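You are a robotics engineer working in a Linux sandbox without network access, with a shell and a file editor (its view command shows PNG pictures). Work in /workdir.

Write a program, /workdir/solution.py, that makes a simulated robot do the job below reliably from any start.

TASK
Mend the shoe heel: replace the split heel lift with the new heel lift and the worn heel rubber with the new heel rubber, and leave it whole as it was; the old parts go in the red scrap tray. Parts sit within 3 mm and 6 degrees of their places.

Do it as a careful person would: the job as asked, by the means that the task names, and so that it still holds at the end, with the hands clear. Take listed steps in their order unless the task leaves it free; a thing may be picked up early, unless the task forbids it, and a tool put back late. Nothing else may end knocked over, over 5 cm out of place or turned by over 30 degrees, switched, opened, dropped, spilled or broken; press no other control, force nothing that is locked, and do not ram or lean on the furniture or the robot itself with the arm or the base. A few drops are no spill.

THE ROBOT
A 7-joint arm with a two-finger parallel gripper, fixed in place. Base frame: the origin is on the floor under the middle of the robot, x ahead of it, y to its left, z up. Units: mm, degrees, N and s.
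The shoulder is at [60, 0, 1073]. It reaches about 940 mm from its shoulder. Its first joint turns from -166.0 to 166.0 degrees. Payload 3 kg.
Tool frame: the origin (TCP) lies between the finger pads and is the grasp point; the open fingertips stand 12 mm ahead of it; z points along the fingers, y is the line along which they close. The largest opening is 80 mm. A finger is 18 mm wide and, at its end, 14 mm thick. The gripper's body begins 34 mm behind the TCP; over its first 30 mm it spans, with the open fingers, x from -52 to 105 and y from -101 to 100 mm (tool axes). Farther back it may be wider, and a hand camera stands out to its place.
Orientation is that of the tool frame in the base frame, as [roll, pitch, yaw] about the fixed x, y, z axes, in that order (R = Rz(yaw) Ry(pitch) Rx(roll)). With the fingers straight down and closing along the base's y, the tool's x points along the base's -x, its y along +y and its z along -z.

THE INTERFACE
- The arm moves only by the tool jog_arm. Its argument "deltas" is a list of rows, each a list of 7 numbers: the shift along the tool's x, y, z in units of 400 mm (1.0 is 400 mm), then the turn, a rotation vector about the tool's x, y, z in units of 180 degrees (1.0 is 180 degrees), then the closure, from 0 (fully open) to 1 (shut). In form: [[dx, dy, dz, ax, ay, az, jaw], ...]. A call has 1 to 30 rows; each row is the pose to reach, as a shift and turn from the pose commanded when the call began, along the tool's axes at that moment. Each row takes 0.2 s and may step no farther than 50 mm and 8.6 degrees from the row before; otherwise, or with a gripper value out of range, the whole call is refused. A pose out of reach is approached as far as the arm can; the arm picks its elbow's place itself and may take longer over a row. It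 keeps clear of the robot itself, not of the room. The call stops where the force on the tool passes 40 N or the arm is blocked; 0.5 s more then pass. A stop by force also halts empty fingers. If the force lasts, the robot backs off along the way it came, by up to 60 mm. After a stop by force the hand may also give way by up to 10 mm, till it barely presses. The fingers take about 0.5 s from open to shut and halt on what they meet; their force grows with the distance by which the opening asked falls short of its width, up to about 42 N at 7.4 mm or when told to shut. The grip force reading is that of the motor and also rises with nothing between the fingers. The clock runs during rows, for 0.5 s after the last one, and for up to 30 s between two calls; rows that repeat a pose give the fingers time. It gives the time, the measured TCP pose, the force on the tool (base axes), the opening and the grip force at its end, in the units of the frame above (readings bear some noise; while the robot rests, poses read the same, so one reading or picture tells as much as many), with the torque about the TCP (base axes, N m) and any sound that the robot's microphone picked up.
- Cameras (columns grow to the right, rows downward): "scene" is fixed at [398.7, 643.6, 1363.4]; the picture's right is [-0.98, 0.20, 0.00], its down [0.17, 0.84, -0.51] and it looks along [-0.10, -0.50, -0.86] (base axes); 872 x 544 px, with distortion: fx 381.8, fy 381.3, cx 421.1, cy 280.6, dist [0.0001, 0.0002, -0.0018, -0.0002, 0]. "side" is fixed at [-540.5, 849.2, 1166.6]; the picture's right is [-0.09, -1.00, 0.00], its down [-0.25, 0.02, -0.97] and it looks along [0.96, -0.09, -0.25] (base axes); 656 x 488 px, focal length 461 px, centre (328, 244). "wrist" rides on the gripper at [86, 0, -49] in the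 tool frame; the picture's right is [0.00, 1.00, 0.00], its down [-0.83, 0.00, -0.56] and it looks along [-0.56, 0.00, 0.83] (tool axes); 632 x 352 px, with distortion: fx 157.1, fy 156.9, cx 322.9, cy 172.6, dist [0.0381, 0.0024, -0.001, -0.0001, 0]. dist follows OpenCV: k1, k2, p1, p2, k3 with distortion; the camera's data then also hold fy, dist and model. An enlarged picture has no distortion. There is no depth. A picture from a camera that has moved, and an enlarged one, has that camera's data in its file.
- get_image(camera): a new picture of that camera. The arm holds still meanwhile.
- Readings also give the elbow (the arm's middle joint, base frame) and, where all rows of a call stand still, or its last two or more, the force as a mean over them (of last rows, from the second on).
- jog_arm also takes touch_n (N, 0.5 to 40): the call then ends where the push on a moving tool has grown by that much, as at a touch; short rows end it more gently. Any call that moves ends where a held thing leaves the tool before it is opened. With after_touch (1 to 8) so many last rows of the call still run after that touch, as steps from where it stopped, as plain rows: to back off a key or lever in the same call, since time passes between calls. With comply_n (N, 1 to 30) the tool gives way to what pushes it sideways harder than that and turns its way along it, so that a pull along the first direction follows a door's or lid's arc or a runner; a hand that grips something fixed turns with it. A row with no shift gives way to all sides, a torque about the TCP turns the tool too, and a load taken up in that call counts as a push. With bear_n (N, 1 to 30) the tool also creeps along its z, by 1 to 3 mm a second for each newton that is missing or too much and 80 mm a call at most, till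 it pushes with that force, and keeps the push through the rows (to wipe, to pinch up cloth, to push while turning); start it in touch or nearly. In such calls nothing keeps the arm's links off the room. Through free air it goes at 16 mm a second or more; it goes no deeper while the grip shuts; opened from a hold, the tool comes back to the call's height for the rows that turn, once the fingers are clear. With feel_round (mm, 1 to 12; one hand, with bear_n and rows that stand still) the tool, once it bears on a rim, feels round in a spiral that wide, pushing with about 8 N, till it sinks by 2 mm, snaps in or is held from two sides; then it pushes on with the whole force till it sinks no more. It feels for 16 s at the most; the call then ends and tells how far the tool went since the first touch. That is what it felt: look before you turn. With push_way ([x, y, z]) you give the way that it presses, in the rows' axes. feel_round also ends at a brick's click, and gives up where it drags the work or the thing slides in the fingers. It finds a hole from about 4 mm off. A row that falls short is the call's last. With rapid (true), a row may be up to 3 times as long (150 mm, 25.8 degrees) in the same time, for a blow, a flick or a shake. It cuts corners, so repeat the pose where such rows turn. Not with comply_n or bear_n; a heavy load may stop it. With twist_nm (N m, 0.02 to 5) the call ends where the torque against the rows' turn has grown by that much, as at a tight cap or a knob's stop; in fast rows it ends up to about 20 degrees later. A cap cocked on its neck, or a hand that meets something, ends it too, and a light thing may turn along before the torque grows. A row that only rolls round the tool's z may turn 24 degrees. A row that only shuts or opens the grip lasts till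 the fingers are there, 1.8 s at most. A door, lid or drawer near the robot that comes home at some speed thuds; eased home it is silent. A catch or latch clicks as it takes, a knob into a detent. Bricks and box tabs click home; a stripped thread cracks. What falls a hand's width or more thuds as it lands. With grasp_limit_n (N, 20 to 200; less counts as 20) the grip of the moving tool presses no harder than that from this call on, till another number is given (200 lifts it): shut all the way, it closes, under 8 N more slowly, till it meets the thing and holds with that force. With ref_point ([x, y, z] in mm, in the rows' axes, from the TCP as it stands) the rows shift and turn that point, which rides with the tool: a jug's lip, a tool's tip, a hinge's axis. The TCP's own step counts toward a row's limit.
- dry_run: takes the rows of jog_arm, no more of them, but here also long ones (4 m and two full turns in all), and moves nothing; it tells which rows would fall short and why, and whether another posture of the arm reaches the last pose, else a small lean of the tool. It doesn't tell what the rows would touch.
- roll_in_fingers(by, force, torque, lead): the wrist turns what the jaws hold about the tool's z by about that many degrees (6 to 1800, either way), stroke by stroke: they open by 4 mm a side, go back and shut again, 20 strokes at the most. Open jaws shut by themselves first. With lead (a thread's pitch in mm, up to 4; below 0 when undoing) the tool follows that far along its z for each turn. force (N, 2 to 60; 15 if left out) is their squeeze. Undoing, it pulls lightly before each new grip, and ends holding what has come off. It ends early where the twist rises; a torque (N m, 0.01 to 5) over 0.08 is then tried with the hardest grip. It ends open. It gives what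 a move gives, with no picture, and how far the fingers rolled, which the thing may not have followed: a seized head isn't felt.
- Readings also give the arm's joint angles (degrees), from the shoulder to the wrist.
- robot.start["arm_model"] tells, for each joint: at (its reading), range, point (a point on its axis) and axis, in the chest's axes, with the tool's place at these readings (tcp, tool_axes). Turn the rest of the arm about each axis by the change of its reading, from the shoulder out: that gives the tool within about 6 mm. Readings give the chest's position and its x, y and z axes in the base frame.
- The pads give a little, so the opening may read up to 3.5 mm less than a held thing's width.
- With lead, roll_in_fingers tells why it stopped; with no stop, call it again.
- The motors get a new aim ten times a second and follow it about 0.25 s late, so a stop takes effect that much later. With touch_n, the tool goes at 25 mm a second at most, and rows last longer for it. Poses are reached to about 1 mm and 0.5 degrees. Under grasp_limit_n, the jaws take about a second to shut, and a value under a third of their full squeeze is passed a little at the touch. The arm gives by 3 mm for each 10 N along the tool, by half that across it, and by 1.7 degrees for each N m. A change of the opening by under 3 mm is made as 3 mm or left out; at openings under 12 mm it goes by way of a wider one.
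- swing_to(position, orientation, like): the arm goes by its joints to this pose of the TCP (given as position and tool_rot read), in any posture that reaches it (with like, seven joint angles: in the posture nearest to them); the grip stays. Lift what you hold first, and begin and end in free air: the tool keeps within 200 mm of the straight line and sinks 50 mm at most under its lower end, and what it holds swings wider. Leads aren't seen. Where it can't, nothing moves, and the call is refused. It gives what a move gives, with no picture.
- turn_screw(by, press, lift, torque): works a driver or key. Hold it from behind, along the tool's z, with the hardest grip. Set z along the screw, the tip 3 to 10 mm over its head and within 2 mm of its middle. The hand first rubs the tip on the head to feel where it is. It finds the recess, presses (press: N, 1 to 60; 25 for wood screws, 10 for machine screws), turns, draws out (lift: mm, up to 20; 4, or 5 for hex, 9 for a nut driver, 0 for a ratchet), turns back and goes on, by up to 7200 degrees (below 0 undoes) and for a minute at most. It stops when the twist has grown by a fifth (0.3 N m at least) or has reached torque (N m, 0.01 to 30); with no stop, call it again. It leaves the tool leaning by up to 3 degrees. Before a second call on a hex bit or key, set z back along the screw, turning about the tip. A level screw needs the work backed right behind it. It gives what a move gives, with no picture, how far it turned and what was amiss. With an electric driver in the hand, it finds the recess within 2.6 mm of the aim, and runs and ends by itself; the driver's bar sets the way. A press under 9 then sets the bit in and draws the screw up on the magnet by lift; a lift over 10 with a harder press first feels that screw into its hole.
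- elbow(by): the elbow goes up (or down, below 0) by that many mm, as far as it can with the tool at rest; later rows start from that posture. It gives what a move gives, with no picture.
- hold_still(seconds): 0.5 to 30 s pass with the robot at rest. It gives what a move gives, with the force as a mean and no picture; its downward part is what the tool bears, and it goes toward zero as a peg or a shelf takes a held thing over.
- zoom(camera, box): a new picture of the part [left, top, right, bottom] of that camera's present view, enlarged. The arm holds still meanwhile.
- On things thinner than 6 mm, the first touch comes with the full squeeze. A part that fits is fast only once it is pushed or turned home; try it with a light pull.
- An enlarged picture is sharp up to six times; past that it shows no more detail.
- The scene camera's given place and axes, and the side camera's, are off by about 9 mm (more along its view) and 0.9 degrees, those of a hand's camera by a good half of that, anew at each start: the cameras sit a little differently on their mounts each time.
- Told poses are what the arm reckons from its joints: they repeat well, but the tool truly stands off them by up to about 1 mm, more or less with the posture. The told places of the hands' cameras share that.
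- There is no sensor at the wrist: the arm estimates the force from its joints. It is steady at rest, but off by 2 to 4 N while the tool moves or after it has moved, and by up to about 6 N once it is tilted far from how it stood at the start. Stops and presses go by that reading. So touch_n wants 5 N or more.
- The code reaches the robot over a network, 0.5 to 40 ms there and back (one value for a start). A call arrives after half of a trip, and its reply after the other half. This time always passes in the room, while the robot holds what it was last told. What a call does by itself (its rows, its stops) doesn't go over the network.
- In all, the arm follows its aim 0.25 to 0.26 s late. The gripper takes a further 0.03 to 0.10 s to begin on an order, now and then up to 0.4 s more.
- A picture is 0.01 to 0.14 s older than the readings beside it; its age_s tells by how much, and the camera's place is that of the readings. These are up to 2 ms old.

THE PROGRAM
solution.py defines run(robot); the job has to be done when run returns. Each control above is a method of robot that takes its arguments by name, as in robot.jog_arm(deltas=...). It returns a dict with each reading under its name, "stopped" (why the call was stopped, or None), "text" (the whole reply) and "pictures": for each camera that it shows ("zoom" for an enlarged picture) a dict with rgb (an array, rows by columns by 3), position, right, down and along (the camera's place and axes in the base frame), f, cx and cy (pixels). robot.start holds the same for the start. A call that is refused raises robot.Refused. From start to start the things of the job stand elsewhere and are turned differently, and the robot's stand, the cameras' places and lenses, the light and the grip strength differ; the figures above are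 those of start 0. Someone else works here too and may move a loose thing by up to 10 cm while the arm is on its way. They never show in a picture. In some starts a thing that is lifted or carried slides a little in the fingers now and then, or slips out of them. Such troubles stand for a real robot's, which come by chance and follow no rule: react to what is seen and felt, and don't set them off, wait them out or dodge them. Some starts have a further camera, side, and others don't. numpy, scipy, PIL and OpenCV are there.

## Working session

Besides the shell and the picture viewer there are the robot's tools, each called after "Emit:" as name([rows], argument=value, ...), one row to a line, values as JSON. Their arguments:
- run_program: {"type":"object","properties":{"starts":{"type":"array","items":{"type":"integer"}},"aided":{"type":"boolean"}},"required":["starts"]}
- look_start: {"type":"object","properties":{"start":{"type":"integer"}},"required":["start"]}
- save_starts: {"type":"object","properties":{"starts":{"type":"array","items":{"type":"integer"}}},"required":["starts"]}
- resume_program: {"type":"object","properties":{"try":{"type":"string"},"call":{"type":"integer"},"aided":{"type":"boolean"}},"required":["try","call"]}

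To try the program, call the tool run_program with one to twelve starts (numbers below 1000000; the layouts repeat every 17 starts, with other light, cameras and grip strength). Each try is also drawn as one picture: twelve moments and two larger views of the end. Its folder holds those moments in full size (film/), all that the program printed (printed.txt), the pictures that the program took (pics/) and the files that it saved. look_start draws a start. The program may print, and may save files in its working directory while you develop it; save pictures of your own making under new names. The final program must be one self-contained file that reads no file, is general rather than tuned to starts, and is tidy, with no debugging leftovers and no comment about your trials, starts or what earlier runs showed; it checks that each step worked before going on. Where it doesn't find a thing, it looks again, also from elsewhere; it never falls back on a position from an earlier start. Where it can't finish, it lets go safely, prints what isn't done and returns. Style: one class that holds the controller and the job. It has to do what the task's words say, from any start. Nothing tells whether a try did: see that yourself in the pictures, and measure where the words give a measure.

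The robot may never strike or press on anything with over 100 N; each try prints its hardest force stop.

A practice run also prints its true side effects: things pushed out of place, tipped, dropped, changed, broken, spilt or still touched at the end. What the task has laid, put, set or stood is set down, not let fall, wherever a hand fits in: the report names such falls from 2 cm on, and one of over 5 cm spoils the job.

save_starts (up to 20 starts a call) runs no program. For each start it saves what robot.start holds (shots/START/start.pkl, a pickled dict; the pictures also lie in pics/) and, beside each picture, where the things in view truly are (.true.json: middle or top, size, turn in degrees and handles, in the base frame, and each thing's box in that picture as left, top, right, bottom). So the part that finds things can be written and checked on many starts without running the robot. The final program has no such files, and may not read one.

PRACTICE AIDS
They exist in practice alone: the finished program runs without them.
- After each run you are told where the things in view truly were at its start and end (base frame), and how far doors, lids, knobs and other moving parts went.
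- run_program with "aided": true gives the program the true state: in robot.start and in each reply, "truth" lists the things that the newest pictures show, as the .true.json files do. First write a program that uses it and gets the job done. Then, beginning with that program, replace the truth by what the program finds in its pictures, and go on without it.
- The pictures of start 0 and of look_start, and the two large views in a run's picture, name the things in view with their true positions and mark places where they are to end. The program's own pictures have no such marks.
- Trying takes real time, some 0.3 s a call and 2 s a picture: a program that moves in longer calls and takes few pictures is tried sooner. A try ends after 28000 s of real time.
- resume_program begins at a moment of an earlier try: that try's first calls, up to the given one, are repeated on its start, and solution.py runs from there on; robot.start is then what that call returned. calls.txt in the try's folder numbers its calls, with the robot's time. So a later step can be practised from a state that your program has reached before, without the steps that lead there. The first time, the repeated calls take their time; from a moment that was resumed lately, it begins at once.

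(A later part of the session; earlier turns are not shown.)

View /workdir/v/a.png

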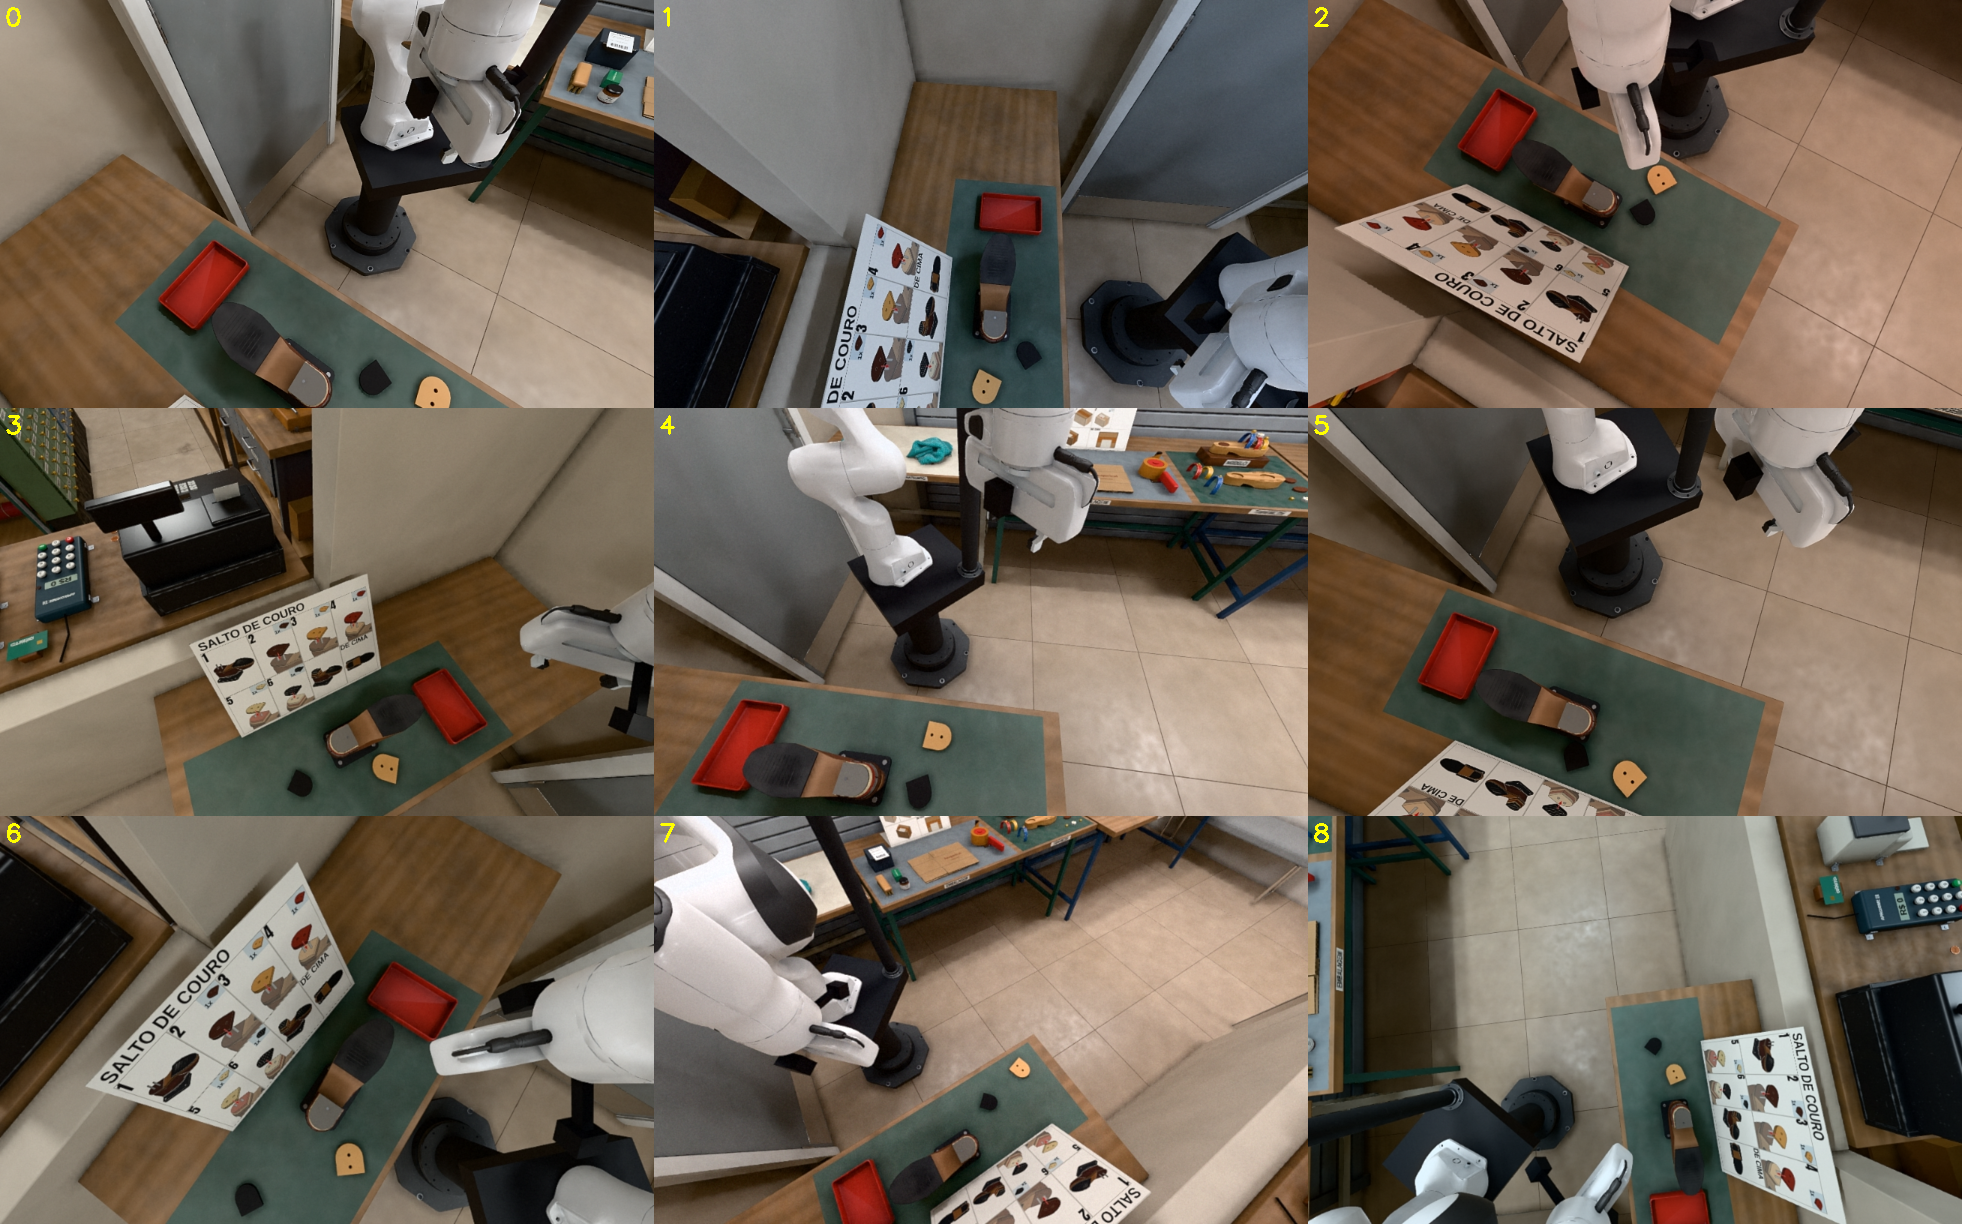

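View /workdir/v/b.png

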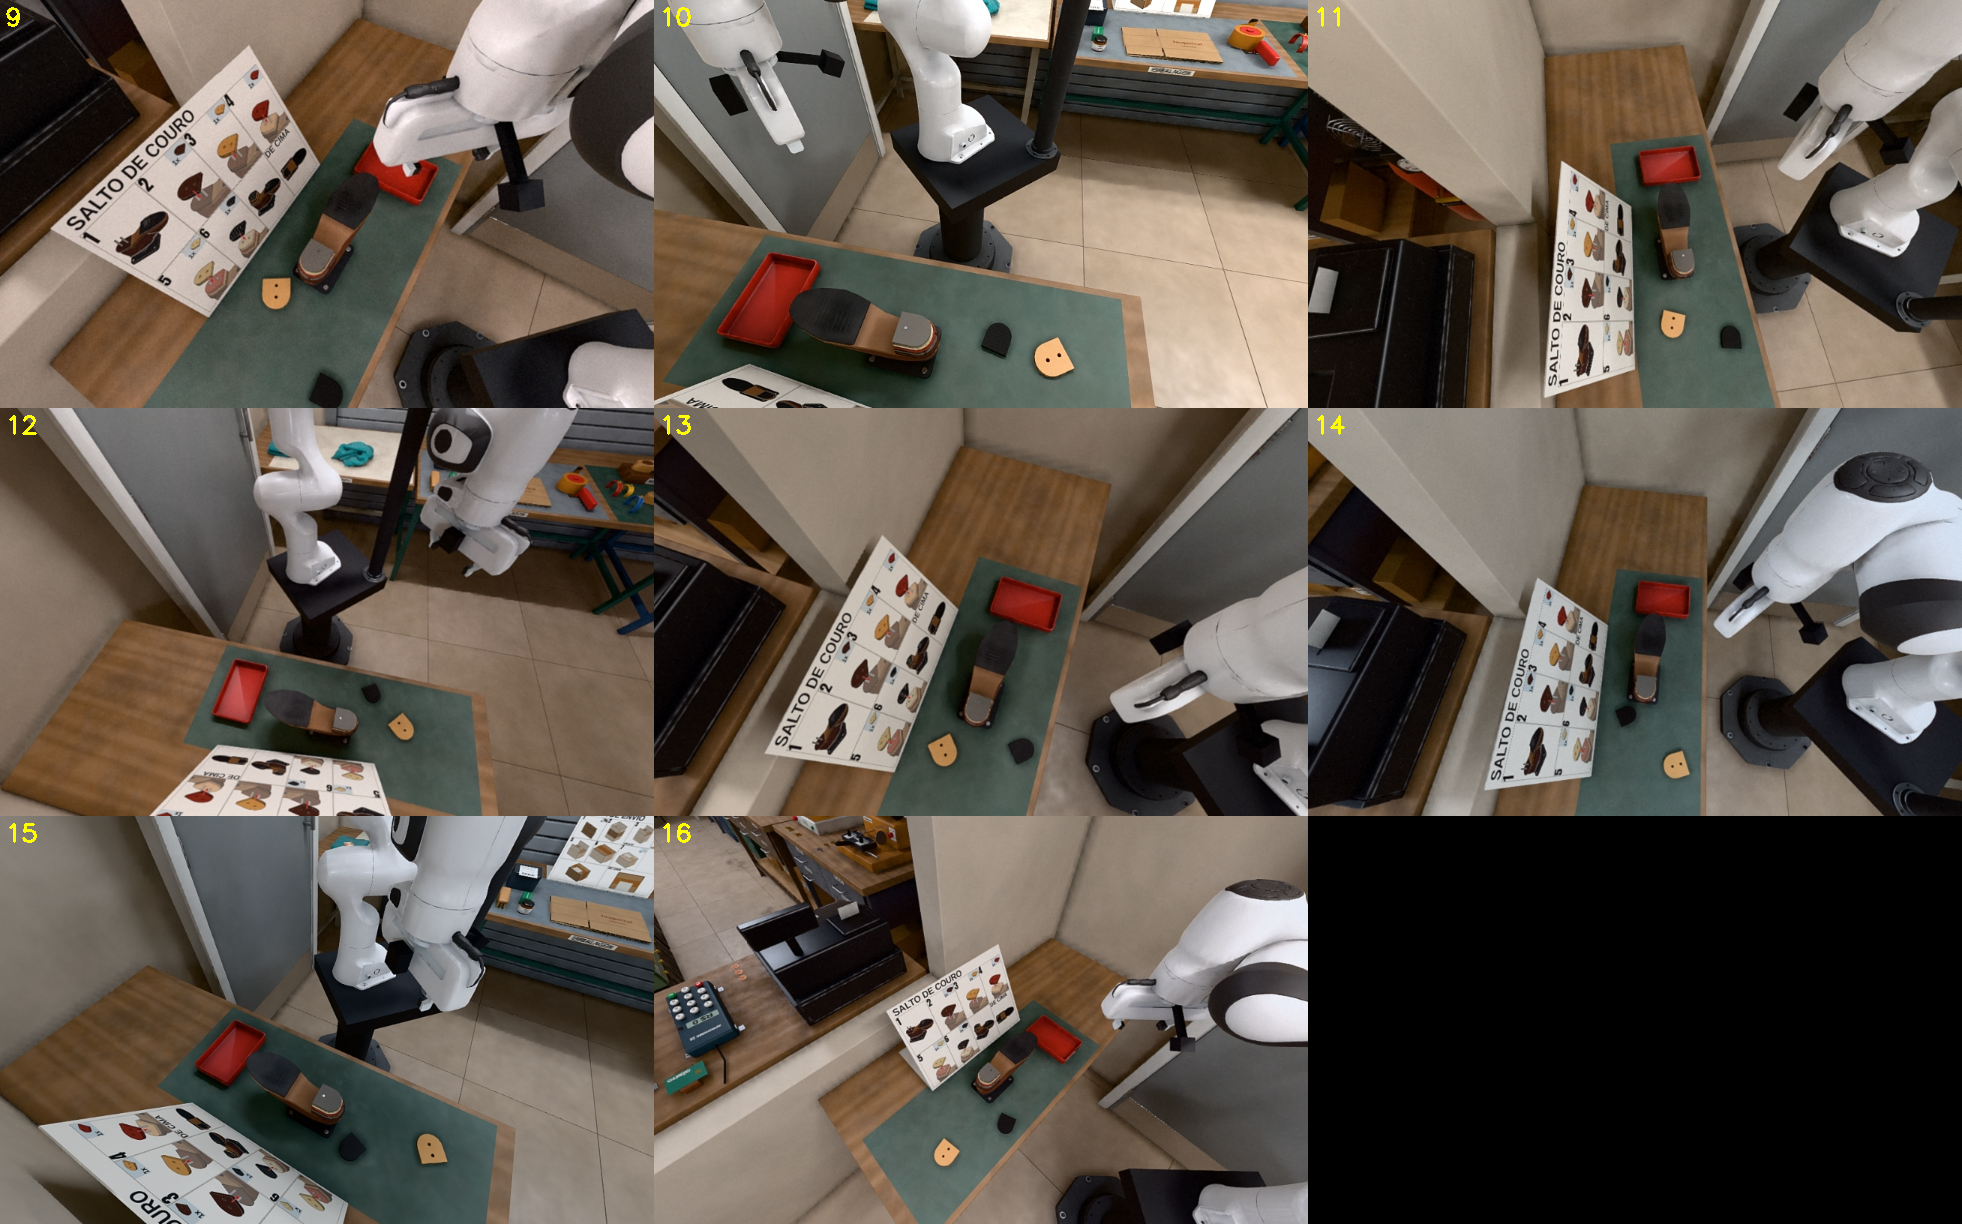

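```bash
cd /workdir; cat > solution.py <<'EOF'
import numpy as np, cv2
def save(r,name):
    for k,p in r['pictures'].items():
        print(name,k,{a:(b if a!='rgb' else b.shape) for a,b in p.items()})
def proj(p,X):
    d=np.array(X)-p['position']
    z=d@p['along']
    return p['cx']+p['f']*(d@p['right'])/z, p['cy']+p['f']*(d@p['down'])/z
def run(robot):
    print([a for a in dir(robot) if not a.startswith('_')])
    print(robot.start.keys())
    print(robot.start['truth'])
    T={o['name']:o for o in robot.start['truth']} if isinstance(robot.start['truth'],list) else None
    r=robot.zoom(camera='scene',box=[60,50,440,430]); save(r,'leaf')
    print(r['text']); print(r.keys())
    for cam in ['scene','side']:
        p=robot.start['pictures'][cam]
        for n in ['red heel lift','new heel lift','new heel rubber']:
            u,v=proj(p,T[n]['centre'])
            h=45 if cam=='scene' else 35
            try:
                r=robot.zoom(camera=cam,box=[int(u-h),int(v-h),int(u+h),int(v+h)]); save(r,n)
            except robot.Refused as e: print('refused',e)
    p=robot.start['pictures']['side']
    u,v=proj(p,[560,602,873])
    r=robot.zoom(camera='side',box=[int(u-90),int(v-90),int(u+90),int(v+90)]); save(r,'leaf')
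EOF
```

```text
(no output)
```

Emit:
run_program(starts=[9], aided=true)

```text
start 9: the program ran to its end; ended at 0 s after 8 calls; force stops 0; side effects: none; picture: runs/002_start9/film.png
truly, at the start (base frame, mm): broad heel lift middle [376.0, 463.0, 820.0], turned -45.0 degrees; new heel lift middle [357.0, 546.0, 744.0], turned -12.0 degrees; red heel lift middle [377.0, 461.0, 836.0], turned -45.0 degrees; small heel lift middle [378.0, 461.0, 844.0], turned -45.0 degrees; new heel rubber middle [167.0, 489.0, 744.0], turned 51.0 degrees; split heel lift middle [376.0, 462.0, 828.0], turned -45.0 degrees; worn heel rubber middle [379.0, 460.0, 853.0], turned -45.0 degrees; red scrap tray top [571.0, 218.0, 744.0], turned -45.0 degrees; red scrap tray middle [571.0, 218.0, 754.0], turned -45.0 degrees; heel leaflet middle [560.0, 602.0, 873.0], turned -45.0 degrees
truly, at the end (base frame, mm): broad heel lift middle [376.0, 463.0, 820.0], turned -45.0 degrees; new heel lift middle [357.0, 546.0, 744.0], turned -12.0 degrees; red heel lift middle [377.0, 461.0, 836.0], turned -45.0 degrees; small heel lift middle [378.0, 461.0, 844.0], turned -45.0 degrees; new heel rubber middle [167.0, 489.0, 744.0], turned 51.0 degrees; split heel lift middle [376.0, 462.0, 828.0], turned -45.0 degrees; worn heel rubber middle [379.0, 460.0, 853.0], turned -45.0 degrees; red scrap tray top [571.0, 218.0, 744.0], turned -45.0 degrees; red scrap tray middle [571.0, 218.0, 754.0], turned -45.0 degrees; heel leaflet middle [560.0, 602.0, 873.0], turned -45.0 degrees
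]}, {'name': 'red scrap tray', 'top': [571.0, 218.0, 744.0], 'size': [96.0, 156.0], 'yaw': -45.0}, {'name': 'red scrap tray', 'centre': [571.0, 218.0, 754.0], 'size': [110.0, 170.0, 28.0], 'yaw': -45.0, 'tilt': 0, 'foot_top_z': [740.0, 768.0]}, {'name': 'heel leaflet', 'centre': [560.0, 602.0, 873.0], 'size': [420.0, 193.0, 265.0], 'yaw': -45.0, 'tilt': 0, 'foot_top_z': [740.0, 1005.0]}]
leaf zoom {'position': array([ 225.4,  498.7, 1362.9]), 'right': array([-0.2396, -0.9709,  0.    ]), 'down': array([-0.8741,  0.2157, -0.4353]), 'along': array([ 0.4226, -0.1043, -0.9003]), 'f': 567.8, 'cx': 650.5, 'cy': 329.5, 'age_s': 0.092, 'rgb': (545, 872, 3)}
1.43 times; it has an f, cx and cy of its own
dict_keys(['stopped', 'text', '1.43 times; it has an f, cx and cy of its own', 'truth', 'pictures'])
red heel lift zoom {'position': array([ 225.4,  498.7, 1362.9]), 'right': array([-0.2396, -0.9709,  0.    ]), 'down': array([-0.8741,  0.2157, -0.4353]), 'along': array([ 0.4226, -0.1043, -0.9003]), 'f': 2393.5, 'cx': 436.4, 'cy': -117.6, 'age_s': 0.075, 'rgb': (545, 872, 3)}
new heel lift zoom {'position': array([ 225.4,  498.7, 1362.9]), 'right': array([-0.2396, -0.9709,  0.    ]), 'down': array([-0.8741,  0.2157, -0.4353]), 'along': array([ 0.4226, -0.1043, -0.9003]), 'f': 2391.3, 'cx': 744.4, 'cy': -371.3, 'age_s': 0.048, 'rgb': (545, 872, 3)}
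refused 562 is not a number from 0 to 544
red heel lift zoom {'position': array([-566.1,  748.7, 1199.1]), 'right': array([-0.125 , -0.9922,  0.    ]), 'down': array([-0.2714,  0.0342, -0.9619]), 'along': array([ 0.9543, -0.1203, -0.2736]), 'f': 3284.2, 'cx': -201.8, 'cy': -20.9, 'age_s': 0.039, 'rgb': (488, 656, 3)}
new heel lift zoom {'position': array([-566.1,  748.7, 1199.1]), 'right': array([-0.125 , -0.9922,  0.    ]), 'down': array([-0.2714,  0.0342, -0.9619]), 'along': array([ 0.9543, -0.1203, -0.2736]), 'f': 3284.2, 'cx': 56.1, 'cy': -327.7, 'age_s': 0.059, 'rgb': (488, 656, 3)}
new heel rubber zoom {'position': array([-566.1,  748.7, 1199.1]), 'right': array([-0.125 , -0.9922,  0.    ]), 'down': array([-0.2714,  0.0342, -0.9619]), 'along': array([ 0.9543, -0.1203, -0.2736]), 'f': 3284.2, 'cx': -306.4, 'cy': -634.4, 'age_s': 0.099, 'rgb': (488, 656, 3)}
leaf zoom {'position': array([-566.1,  748.7, 1199.1]), 'right': array([-0.125 , -0.9922,  0.    ]), 'down': array([-0.2714,  0.0342, -0.9619]), 'along': array([ 0.9543, -0.1203, -0.2736]), 'f': 1277.2, 'cx': 325.3, 'cy': 241.3, 'age_s': 0.062, 'rgb': (488, 656, 3)}
```

```bash
cd /workdir; ls runs/002_start9 runs/002_start9/pics; cat runs/002_start9/calls.txt; head -c 1500 runs/002_start9/printed.txt
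```

```text
runs/002_start9:
calls.txt
film
film.png
pics
printed.txt
solution.py

runs/002_start9/pics:
000_scene.json
000_scene.png
000_side.json
000_side.png
000_wrist.json
000_wrist.png
001_zoom.json
001_zoom.png
002_zoom.json
002_zoom.png
003_zoom.json
003_zoom.png
004_zoom.json
004_zoom.png
005_zoom.json
005_zoom.png
006_zoom.json
006_zoom.png
007_zoom.json
007_zoom.png
1 0.1 s zoom
2 0.1 s zoom
3 0.1 s zoom
4 0.2 s zoom
5 0.2 s zoom
6 0.2 s zoom
7 0.3 s zoom
['Refused', 'start']
dict_keys(['stopped', 'text', 't', 'position', 'tool_rot', 'ft_force', 'moment', 'width', 'gripper_force', 'joint angles', 'elbow', 'chest position', 'chest axes', 'truth', 'pictures', 'arm_model'])
[{'name': 'broad heel lift', 'centre': [376.0, 463.0, 820.0], 'size': [62.0, 59.0, 8.0], 'yaw': -45.0, 'tilt': 0, 'foot_top_z': [816.0, 824.0]}, {'name': 'new heel lift', 'centre': [357.0, 546.0, 744.0], 'size': [60.0, 56.0, 8.0], 'yaw': -12.0, 'tilt': 0, 'foot_top_z': [740.0, 748.0]}, {'name': 'red heel lift', 'centre': [377.0, 461.0, 836.0], 'size': [57.0, 53.0, 8.0], 'yaw': -45.0, 'tilt': 0, 'foot_top_z': [832.0, 840.0]}, {'name': 'small heel lift', 'centre': [378.0, 461.0, 844.0], 'size': [55.0, 50.0, 8.0], 'yaw': -45.0, 'tilt': 0, 'foot_top_z': [840.0, 848.0]}, {'name': 'new heel rubber', 'centre': [167.0, 489.0, 744.0], 'size': [52.0, 47.0, 9.0], 'yaw': 51.0, 'tilt': 0, 'foot_top_z': [740.0, 749.0]}, {'name': 'split heel lift', 'centre': [376.0, 462.0, 828.0], 'size': [60.0, 56.0, 8.0], 'yaw': -45.0, 'tilt': 0, 'foot_top_z': [824.0, 832.0]}, {'name': 'worn heel rubber', 'centre': [379.0, 460.0, 853.0], 'size': [52.0, 47.0, 9.0], 'yaw': -45.0, 'tilt': 0, 'foot_top_z': [848.0, 858.0]}, {'name': 'red scrap tray', 'top': [571.0, 218.0, 744.0], 'size': [96.0, 156.0], 'yaw': -45.0}, {'name': 'red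 scrap tray', 'centre': [571.0, 218.0, 754.0], 'size': [110.0, 170.0, 28.0], 'yaw': -45.0, 'tilt': 0, 'foot_top_z': [740.0, 768.0]}, {'name': 'heel leaflet', 'centre':
```

View /workdir/runs/002_start9/pics/001_zoom.png

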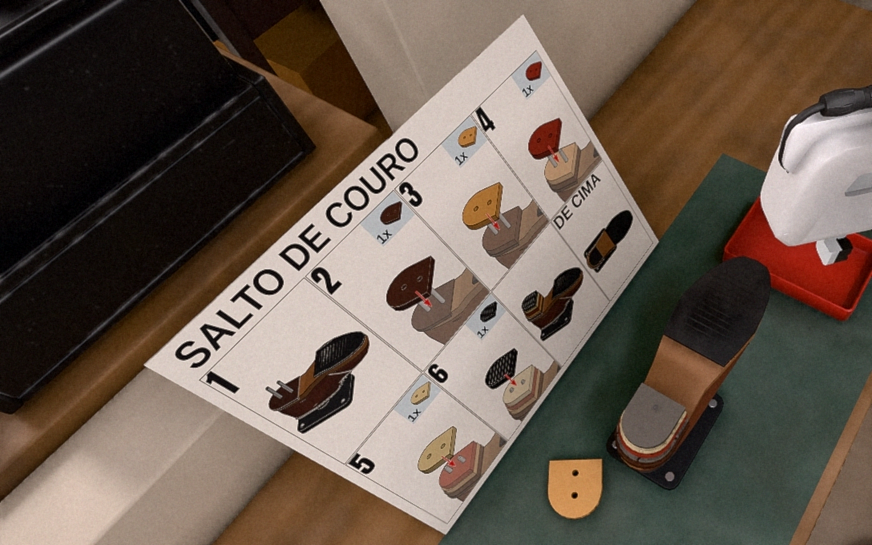

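View /workdir/runs/002_start9/pics/002_zoom.png

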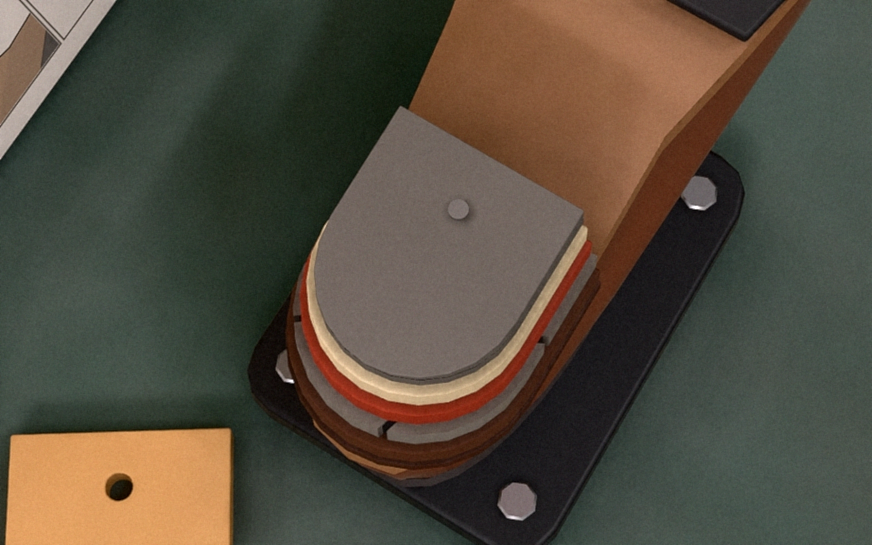

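```bash
cd /workdir; python3 -c "
import cv2,numpy as np
a=[cv2.imread(f'runs/002_start9/pics/00{i}_zoom.png') for i in (4,5,6,7)]
cv2.imwrite('v/a.png',np.vstack([np.hstack(a[:2]),np.hstack(a[2:])]))
"
```

```text
(no output)
```

View /workdir/v/a.png

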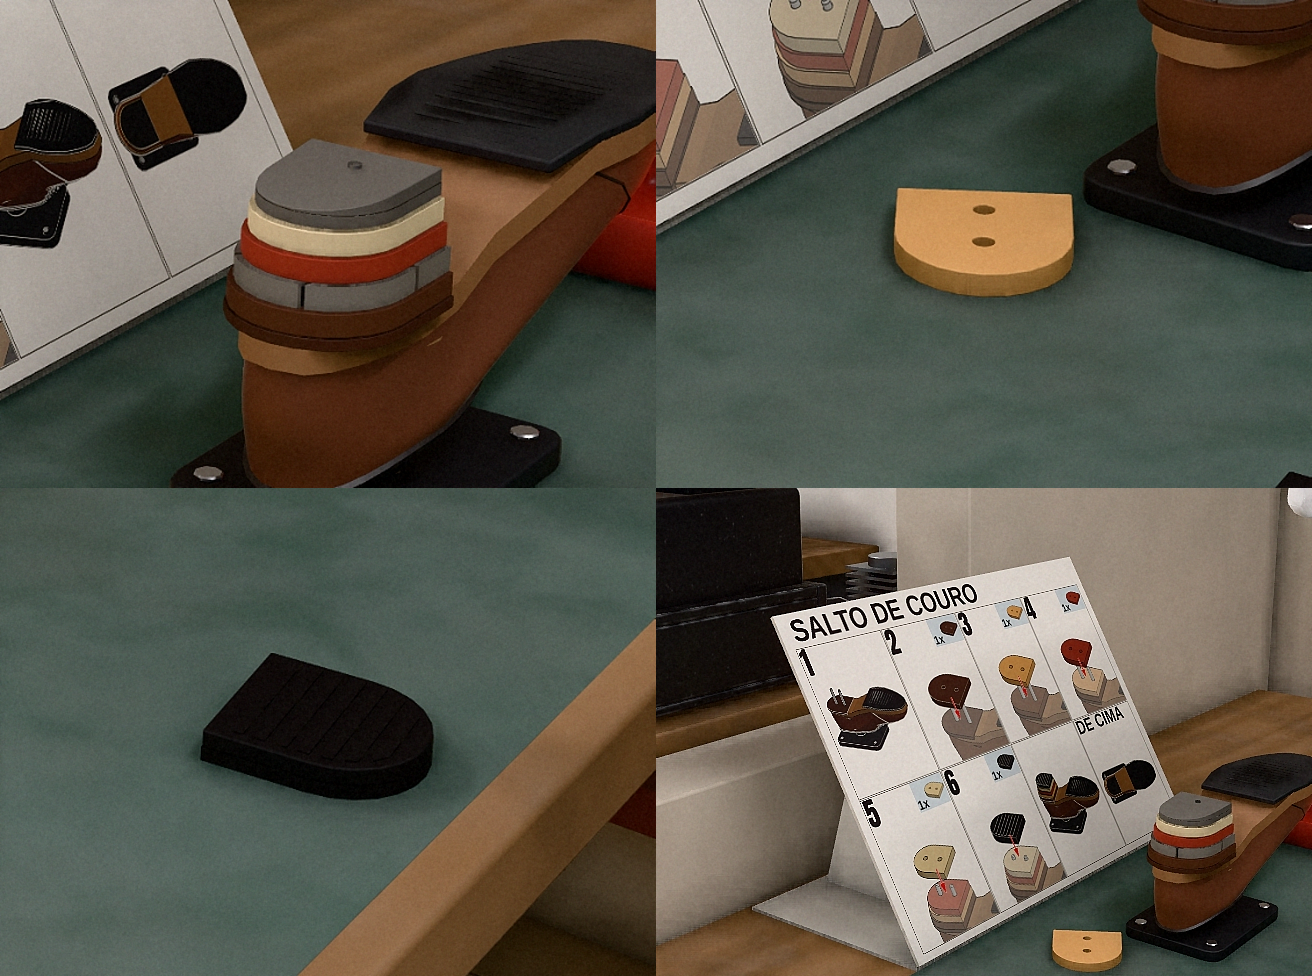

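```bash
mkdir -p /workdir/dev; cd /workdir; cat > dev/base.py <<'EOF'
import numpy as np, cv2, pickle
from scipy.spatial.transform import Rotation as Rot
def down(yaw):
    return Rot.from_euler('xyz',[180,0,yaw],degrees=True).as_matrix()
class Dev:
    def __init__(s,robot):
        s.robot=robot; s.jaw=0.0; s.log=[]; s.take(robot.start)
        s.T={}
        s.truth(robot.start)
    def truth(s,r):
        for o in r.get('truth',[]) or []:
            if 'centre' in o or o['name'] not in s.T: s.T[o['name']]=o
    def take(s,r):
        s.r=r; s.p=np.array(r['position'],float); s.R=Rot.from_euler('xyz',r['tool_rot'],degrees=True).as_matrix()
        s.f=np.array(r['ft_force']); s.w=r['width']
        return r
    def show(s,tag=''):
        r=s.r
        print(tag,'t',r['t'],r['position'],r['tool_rot'],'F',r['ft_force'],'M',r['moment'],'w',r['width'],'g',r['gripper_force'],'stop',r['stopped'],'j',r['joint angles'], {k:v for k,v in r.items() if 'sound' in k or 'heard' in k})
    def move(s,p,R=None,step=30,ang=8,jaw=None,hold=0,**kw):
        R=s.R if R is None else R
        if jaw is not None: s.jaw=jaw
        d=s.R.T@(np.array(p,float)-s.p); w=Rot.from_matrix(s.R.T@R).as_rotvec(degrees=True)
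        n=int(max(1,np.ceil(np.linalg.norm(d)/step),np.ceil(np.linalg.norm(w)/ang)))
        m=min(n,30-hold)
        rows=[list(d*k/n/400)+list(w*k/n/180)+[s.jaw] for k in range(1,m+1)]
        rows+=[rows[-1]]*hold
        s.take(s.robot.jog_arm(deltas=[[float(x) for x in r] for r in rows],**kw))
        if m<n and not s.r['stopped']: return s.move(p,R,step,ang,jaw,hold,**kw)
        return s.r
    def exact(s,p,R=None,**kw):
        s.move(p,R,**kw); s.move(p,R)
    def grip(s,width,**kw):
        s.jaw=float(np.clip(1-width/80,0,1))
        return s.take(s.robot.jog_arm(deltas=[[0,0,0,0,0,0,s.jaw]]*3,**kw))
    def keep(s,tag,pic):
        s.log.append(dict(tag=tag,pic=pic,p=s.p.copy(),R=s.R.copy(),w=s.w,T=dict(s.T)))
    def image(s,tag,cam='wrist'):
        r=s.robot.get_image(camera=cam); s.truth(r); s.keep(tag,r['pictures'][cam]); return r['pictures'][cam]
    def zoom(s,tag,X,rad,cam='wrist'):
        if cam=='wrist':
            w=s.robot.start['pictures']['wrist']
            R0=Rot.from_euler('xyz',s.robot.start['tool_rot'],degrees=True).as_matrix()
            M=s.R@R0.T
            p=dict(w,position=s.p+M@(w['position']-s.robot.start['position']),right=M@w['right'],down=M@w['down'],along=M@w['along'])
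        else: p=s.robot.start['pictures'][cam]
        d=np.array(X)-p['position']; z=d@p['along']
        u,v=p['cx']+p['f']*(d@p['right'])/z, p['cy']+p['f']*(d@p['down'])/z
        h=rad*p['f']/z; H,W=p['rgb'].shape[:2]
        box=[int(np.clip(u-h,0,W-8)),int(np.clip(v-h,0,H-8)),int(np.clip(u+h,8,W)),int(np.clip(v+h,8,H))]
        r=s.robot.zoom(camera=cam,box=box); s.truth(r); s.keep(tag,r['pictures']['zoom'])
        print('zoom',tag,box,r['text'],r['pictures']['zoom']['f'],r['pictures']['zoom']['cx'],r['pictures']['zoom']['cy'])
        return r['pictures']['zoom']
    def dump(s):
        pickle.dump(s.log,open('log.pkl','wb'))
EOF
cat > dev/e1.py <<'EOF'
def run(robot):
    s=Dev(robot)
    try: job(s)
    finally: s.dump()
def job(s):
    H=np.array(s.T['worn heel rubber']['centre']); u=np.array([1,-1,0])/2**.5; v=np.array([1,1,0])/2**.5; Z=np.array([0,0,1.])
    tray=np.array(s.T['red scrap tray'].get('centre',s.T['red scrap tray'].get('top')))
    s.move([H[0],H[1],1020],down(250)); s.show('mid'); print(s.r['text']); print(s.r.keys())
    s.move([H[0],H[1],980],down(315)); s.show('above'); s.image('above')
    s.zoom('hand',s.p+Z*80,220,'side')
    s.zoom('above',H,45)
    for k,(off,yaw,z) in enumerate([((0,0),315,900),((0,0),270,900),((0,0),225,900),((0,0),180,900),((0,0),360,900),((-40,0),315,900),((-60,0),315,880),((0,0),315,880)]):
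        R=down(yaw)
        p=H+R[:,0]*off[0]+R[:,1]*off[1]; p[2]=z
        s.exact(p,R); s.show('cal%d'%k); s.zoom('cal%d'%k,H,35)
        if k==0: s.image('cal0full')
    R=down(315)
    parks={'small heel lift':H-u*200-v*20,'red heel lift':H-u*120-v*70}
    for name,zb in [('worn heel rubber',848),('small heel lift',840),('red heel lift',832),('split heel lift',824)]:
        c=np.array(s.T[name]['centre'])+u*3
        s.grip(74)
        s.exact([c[0],c[1],zb+14],R,step=10); s.show('at '+name)
        s.zoom(name+' open',H,40)
        s.grip(0,grasp_limit_n=30); s.show('gripped')
        s.zoom(name+' grip',H,40)
        for dz in (2,5,10,20,35,50):
            s.move([c[0],c[1],zb+14+dz],R,step=3,hold=2); s.show('  up %d'%dz)
        s.zoom(name+' held',s.p-Z*10,40)
        s.zoom(name+' pins',[H[0],H[1],zb+5],35)
        s.zoom(name+' side',[H[0],H[1],zb+20],60,'side')
        s.move([c[0],c[1],915],R)
        if name in parks: t=parks[name]; zt=740
        else: t=tray+v*(35 if 'worn' in name else -35); zt=744
        s.move([t[0],t[1],915],R); s.show('over')
        s.image(name+' over')
        s.move([t[0],t[1],zt+14+25],R); s.show('near')
        s.move([t[0],t[1],zt+14-4],R,step=3,touch_n=6); s.show('touch'); print(s.r['text'])
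        s.grip(70); s.show('open')
        s.move([t[0],t[1],800],R); s.zoom(name+' parked',[t[0],t[1],zt+8],40)
        s.move([t[0],t[1],915],R)
        s.move([H[0],H[1],915],R)
        s.exact([H[0],H[1],885],R); s.zoom(name+' gone',[H[0],H[1],zb+5],35)
    for k,(off,yaw,z) in enumerate([((0,0),270,880),((0,0),225,880),((0,0),180,880),((-70,0),315,880)]):
        R=down(yaw)
        p=H+R[:,0]*off[0]+R[:,1]*off[1]; p[2]=z
        s.exact(p,R); s.show('pin%d'%k); s.zoom('pin%d'%k,H-Z*20,35)
    s.zoom('pins scene',H-Z*20,50,'scene'); s.zoom('pins side',H-Z*20,50,'side')
    s.move([H[0],H[1],950],down(315))
EOF
cat dev/base.py dev/e1.py > solution.py
```

```text
(no output)
```

Emit:
run_program(starts=[10], aided=true)

```text
start 10: the program ran to its end; ended at 154 s after 157 calls; force stops 1, the hardest at 48 N; side effects: none; picture: runs/003_start10/film.png
truly, at the start (base frame, mm): broad heel lift middle [375.0, 463.0, 820.0], turned -45.0 degrees; new heel lift middle [196.0, 601.0, 744.0], turned 167.0 degrees; red heel lift middle [377.0, 461.0, 836.0], turned -45.0 degrees; small heel lift middle [378.0, 461.0, 844.0], turned -45.0 degrees; new heel rubber middle [252.0, 519.0, 744.0], turned 33.0 degrees; split heel lift middle [376.0, 462.0, 828.0], turned -45.0 degrees; worn heel rubber middle [379.0, 460.0, 853.0], turned -45.0 degrees; red scrap tray top [571.0, 218.0, 744.0], turned -45.0 degrees; red scrap tray middle [571.0, 218.0, 754.0], turned -45.0 degrees
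truly, at the end (base frame, mm): broad heel lift middle [375.0, 463.0, 820.0], turned -45.0 degrees; new heel lift middle [196.0, 601.0, 744.0], turned 167.0 degrees; red heel lift middle [243.0, 498.0, 753.0], turned -45.0 degrees; small heel lift middle [224.0, 587.0, 752.0], turned -45.0 degrees; new heel rubber middle [252.0, 519.0, 744.0], turned 33.0 degrees; split heel lift middle [544.0, 196.0, 748.0], turned -44.0 degrees; worn heel rubber middle [597.0, 249.0, 748.0], turned -44.0 degrees; red scrap tray top [577.0, 223.0, 744.0], turned -44.0 degrees; heel leaflet middle [579.0, 538.0, 873.0], turned -50.0 degrees; red scrap tray middle [577.0, 223.0, 754.0], turned -44.0 degrees
, 1.3] M [0.16, -0.06, -0.05] w 55.1 g 28.1 stop stopped in row 4: the force on the tool changed by as much as was asked; the commanded pose now lies on the row's line, as far along as the tool got j [15.5, 27.6, 5.3, 131.3, -6.9, 21.3, -108.4] {}
t: 132.5
position: [546.1, 193.4, 780.3]
tool_rot: [-179.9, -0.1, -45.0]
ft_force: [0.3, -1.1, 1.3]
moment: [0.16, -0.06, -0.05]
width: 55.1
gripper_force: 28.1
joint angles: [15.5, 27.6, 5.3, 131.3, -6.9, 21.3, -108.4]
elbow: [269.0, 66.0, 1315.0]
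joints allow a turn about the tool's z of: [270.0, -140.0]
chest position: [-0.0, -0.1, 1073.0]
chest axes: [[1.0, 0.0, 0.0], [0.0, 1.0, 0.0], [0.0, 0.0, 1.0]]
stops so far: 1, the hardest at 48 N
stopped in row 4: the force on the tool changed by as much as was asked; the commanded pose now lies on the row's line, as far along as the tool got
open t 133.6 [546.0, 193.3, 780.4] [180.0, -0.1, -45.0] F [-0.8, -1.6, 0.9] M [0.22, -0.1, -0.07] w 70.1 g 0.3 stop None j [15.5, 27.6, 5.3, 131.2, -6.9, 21.3, -108.4] {}
zoom split heel lift parked [276, 145, 374, 243] 3.60 times; it has an f, cx and cy of its own 565.0 308.4 99.1
zoom split heel lift gone [285, 147, 366, 228] 4.34 times; it has an f, cx and cy of its own 682.1 304.8 111.1
pin0 t 142.5 [379.3, 460.9, 880.2] [179.8, 0.1, -89.7] F [-0.2, -0.3, 0.2] M [-0.02, -0.12, 0.06] w 70.1 g 0.0 stop None j [40.6, 19.0, 14.6, 125.0, -7.4, 36.8, -29.9] {}
zoom pin0 [282, 150, 368, 236] 4.10 times; it has an f, cx and cy of its own 643.5 307.2 92.3
pin1 t 144.9 [379.0, 459.1, 879.7] [-180.0, 0.0, -135.2] F [-0.3, 0.5, 1.0] M [-0.09, 0.0, -0.02] w 70.1 g 0.1 stop None j [49.6, 18.3, 5.6, 125.4, -3.0, 36.4, 12.6] {}
zoom pin1 [282, 152, 368, 238] 4.10 times; it has an f, cx and cy of its own 643.5 307.2 84.3
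pin2 t 147.4 [379.2, 459.0, 880.0] [-180.0, 0.0, -179.8] F [-0.7, 0.2, 0.8] M [-0.05, -0.15, 0.03] w 70.1 g 0.0 stop None j [55.8, 18.2, -0.6, 125.5, 0.3, 36.3, 54.8] {}
zoom pin2 [283, 151, 369, 237] 4.09 times; it has an f, cx and cy of its own 642.9 303.4 88.4
pin3 t 152.1 [329.8, 509.5, 879.8] [179.9, 0.3, -45.3] F [-0.6, -2.0, 0.6] M [0.2, -0.01, 0.05] w 70.1 g 0.0 stop None j [40.8, 22.1, 21.3, 121.4, -12.1, 38.5, -64.4] {}
zoom pin3 [263, 40, 387, 164] 2.92 times; it has an f, cx and cy of its own 458.0 309.8 375.9
zoom pins scene [305, 405, 388, 488] 6.53 times; it has an f, cx and cy of its own 2812.8 923.9 -815.1
zoom pins side [411, 267, 460, 315] 10.17 times; it has an f, cx and cy of its own 4961.5 -764.9 -233.8
```

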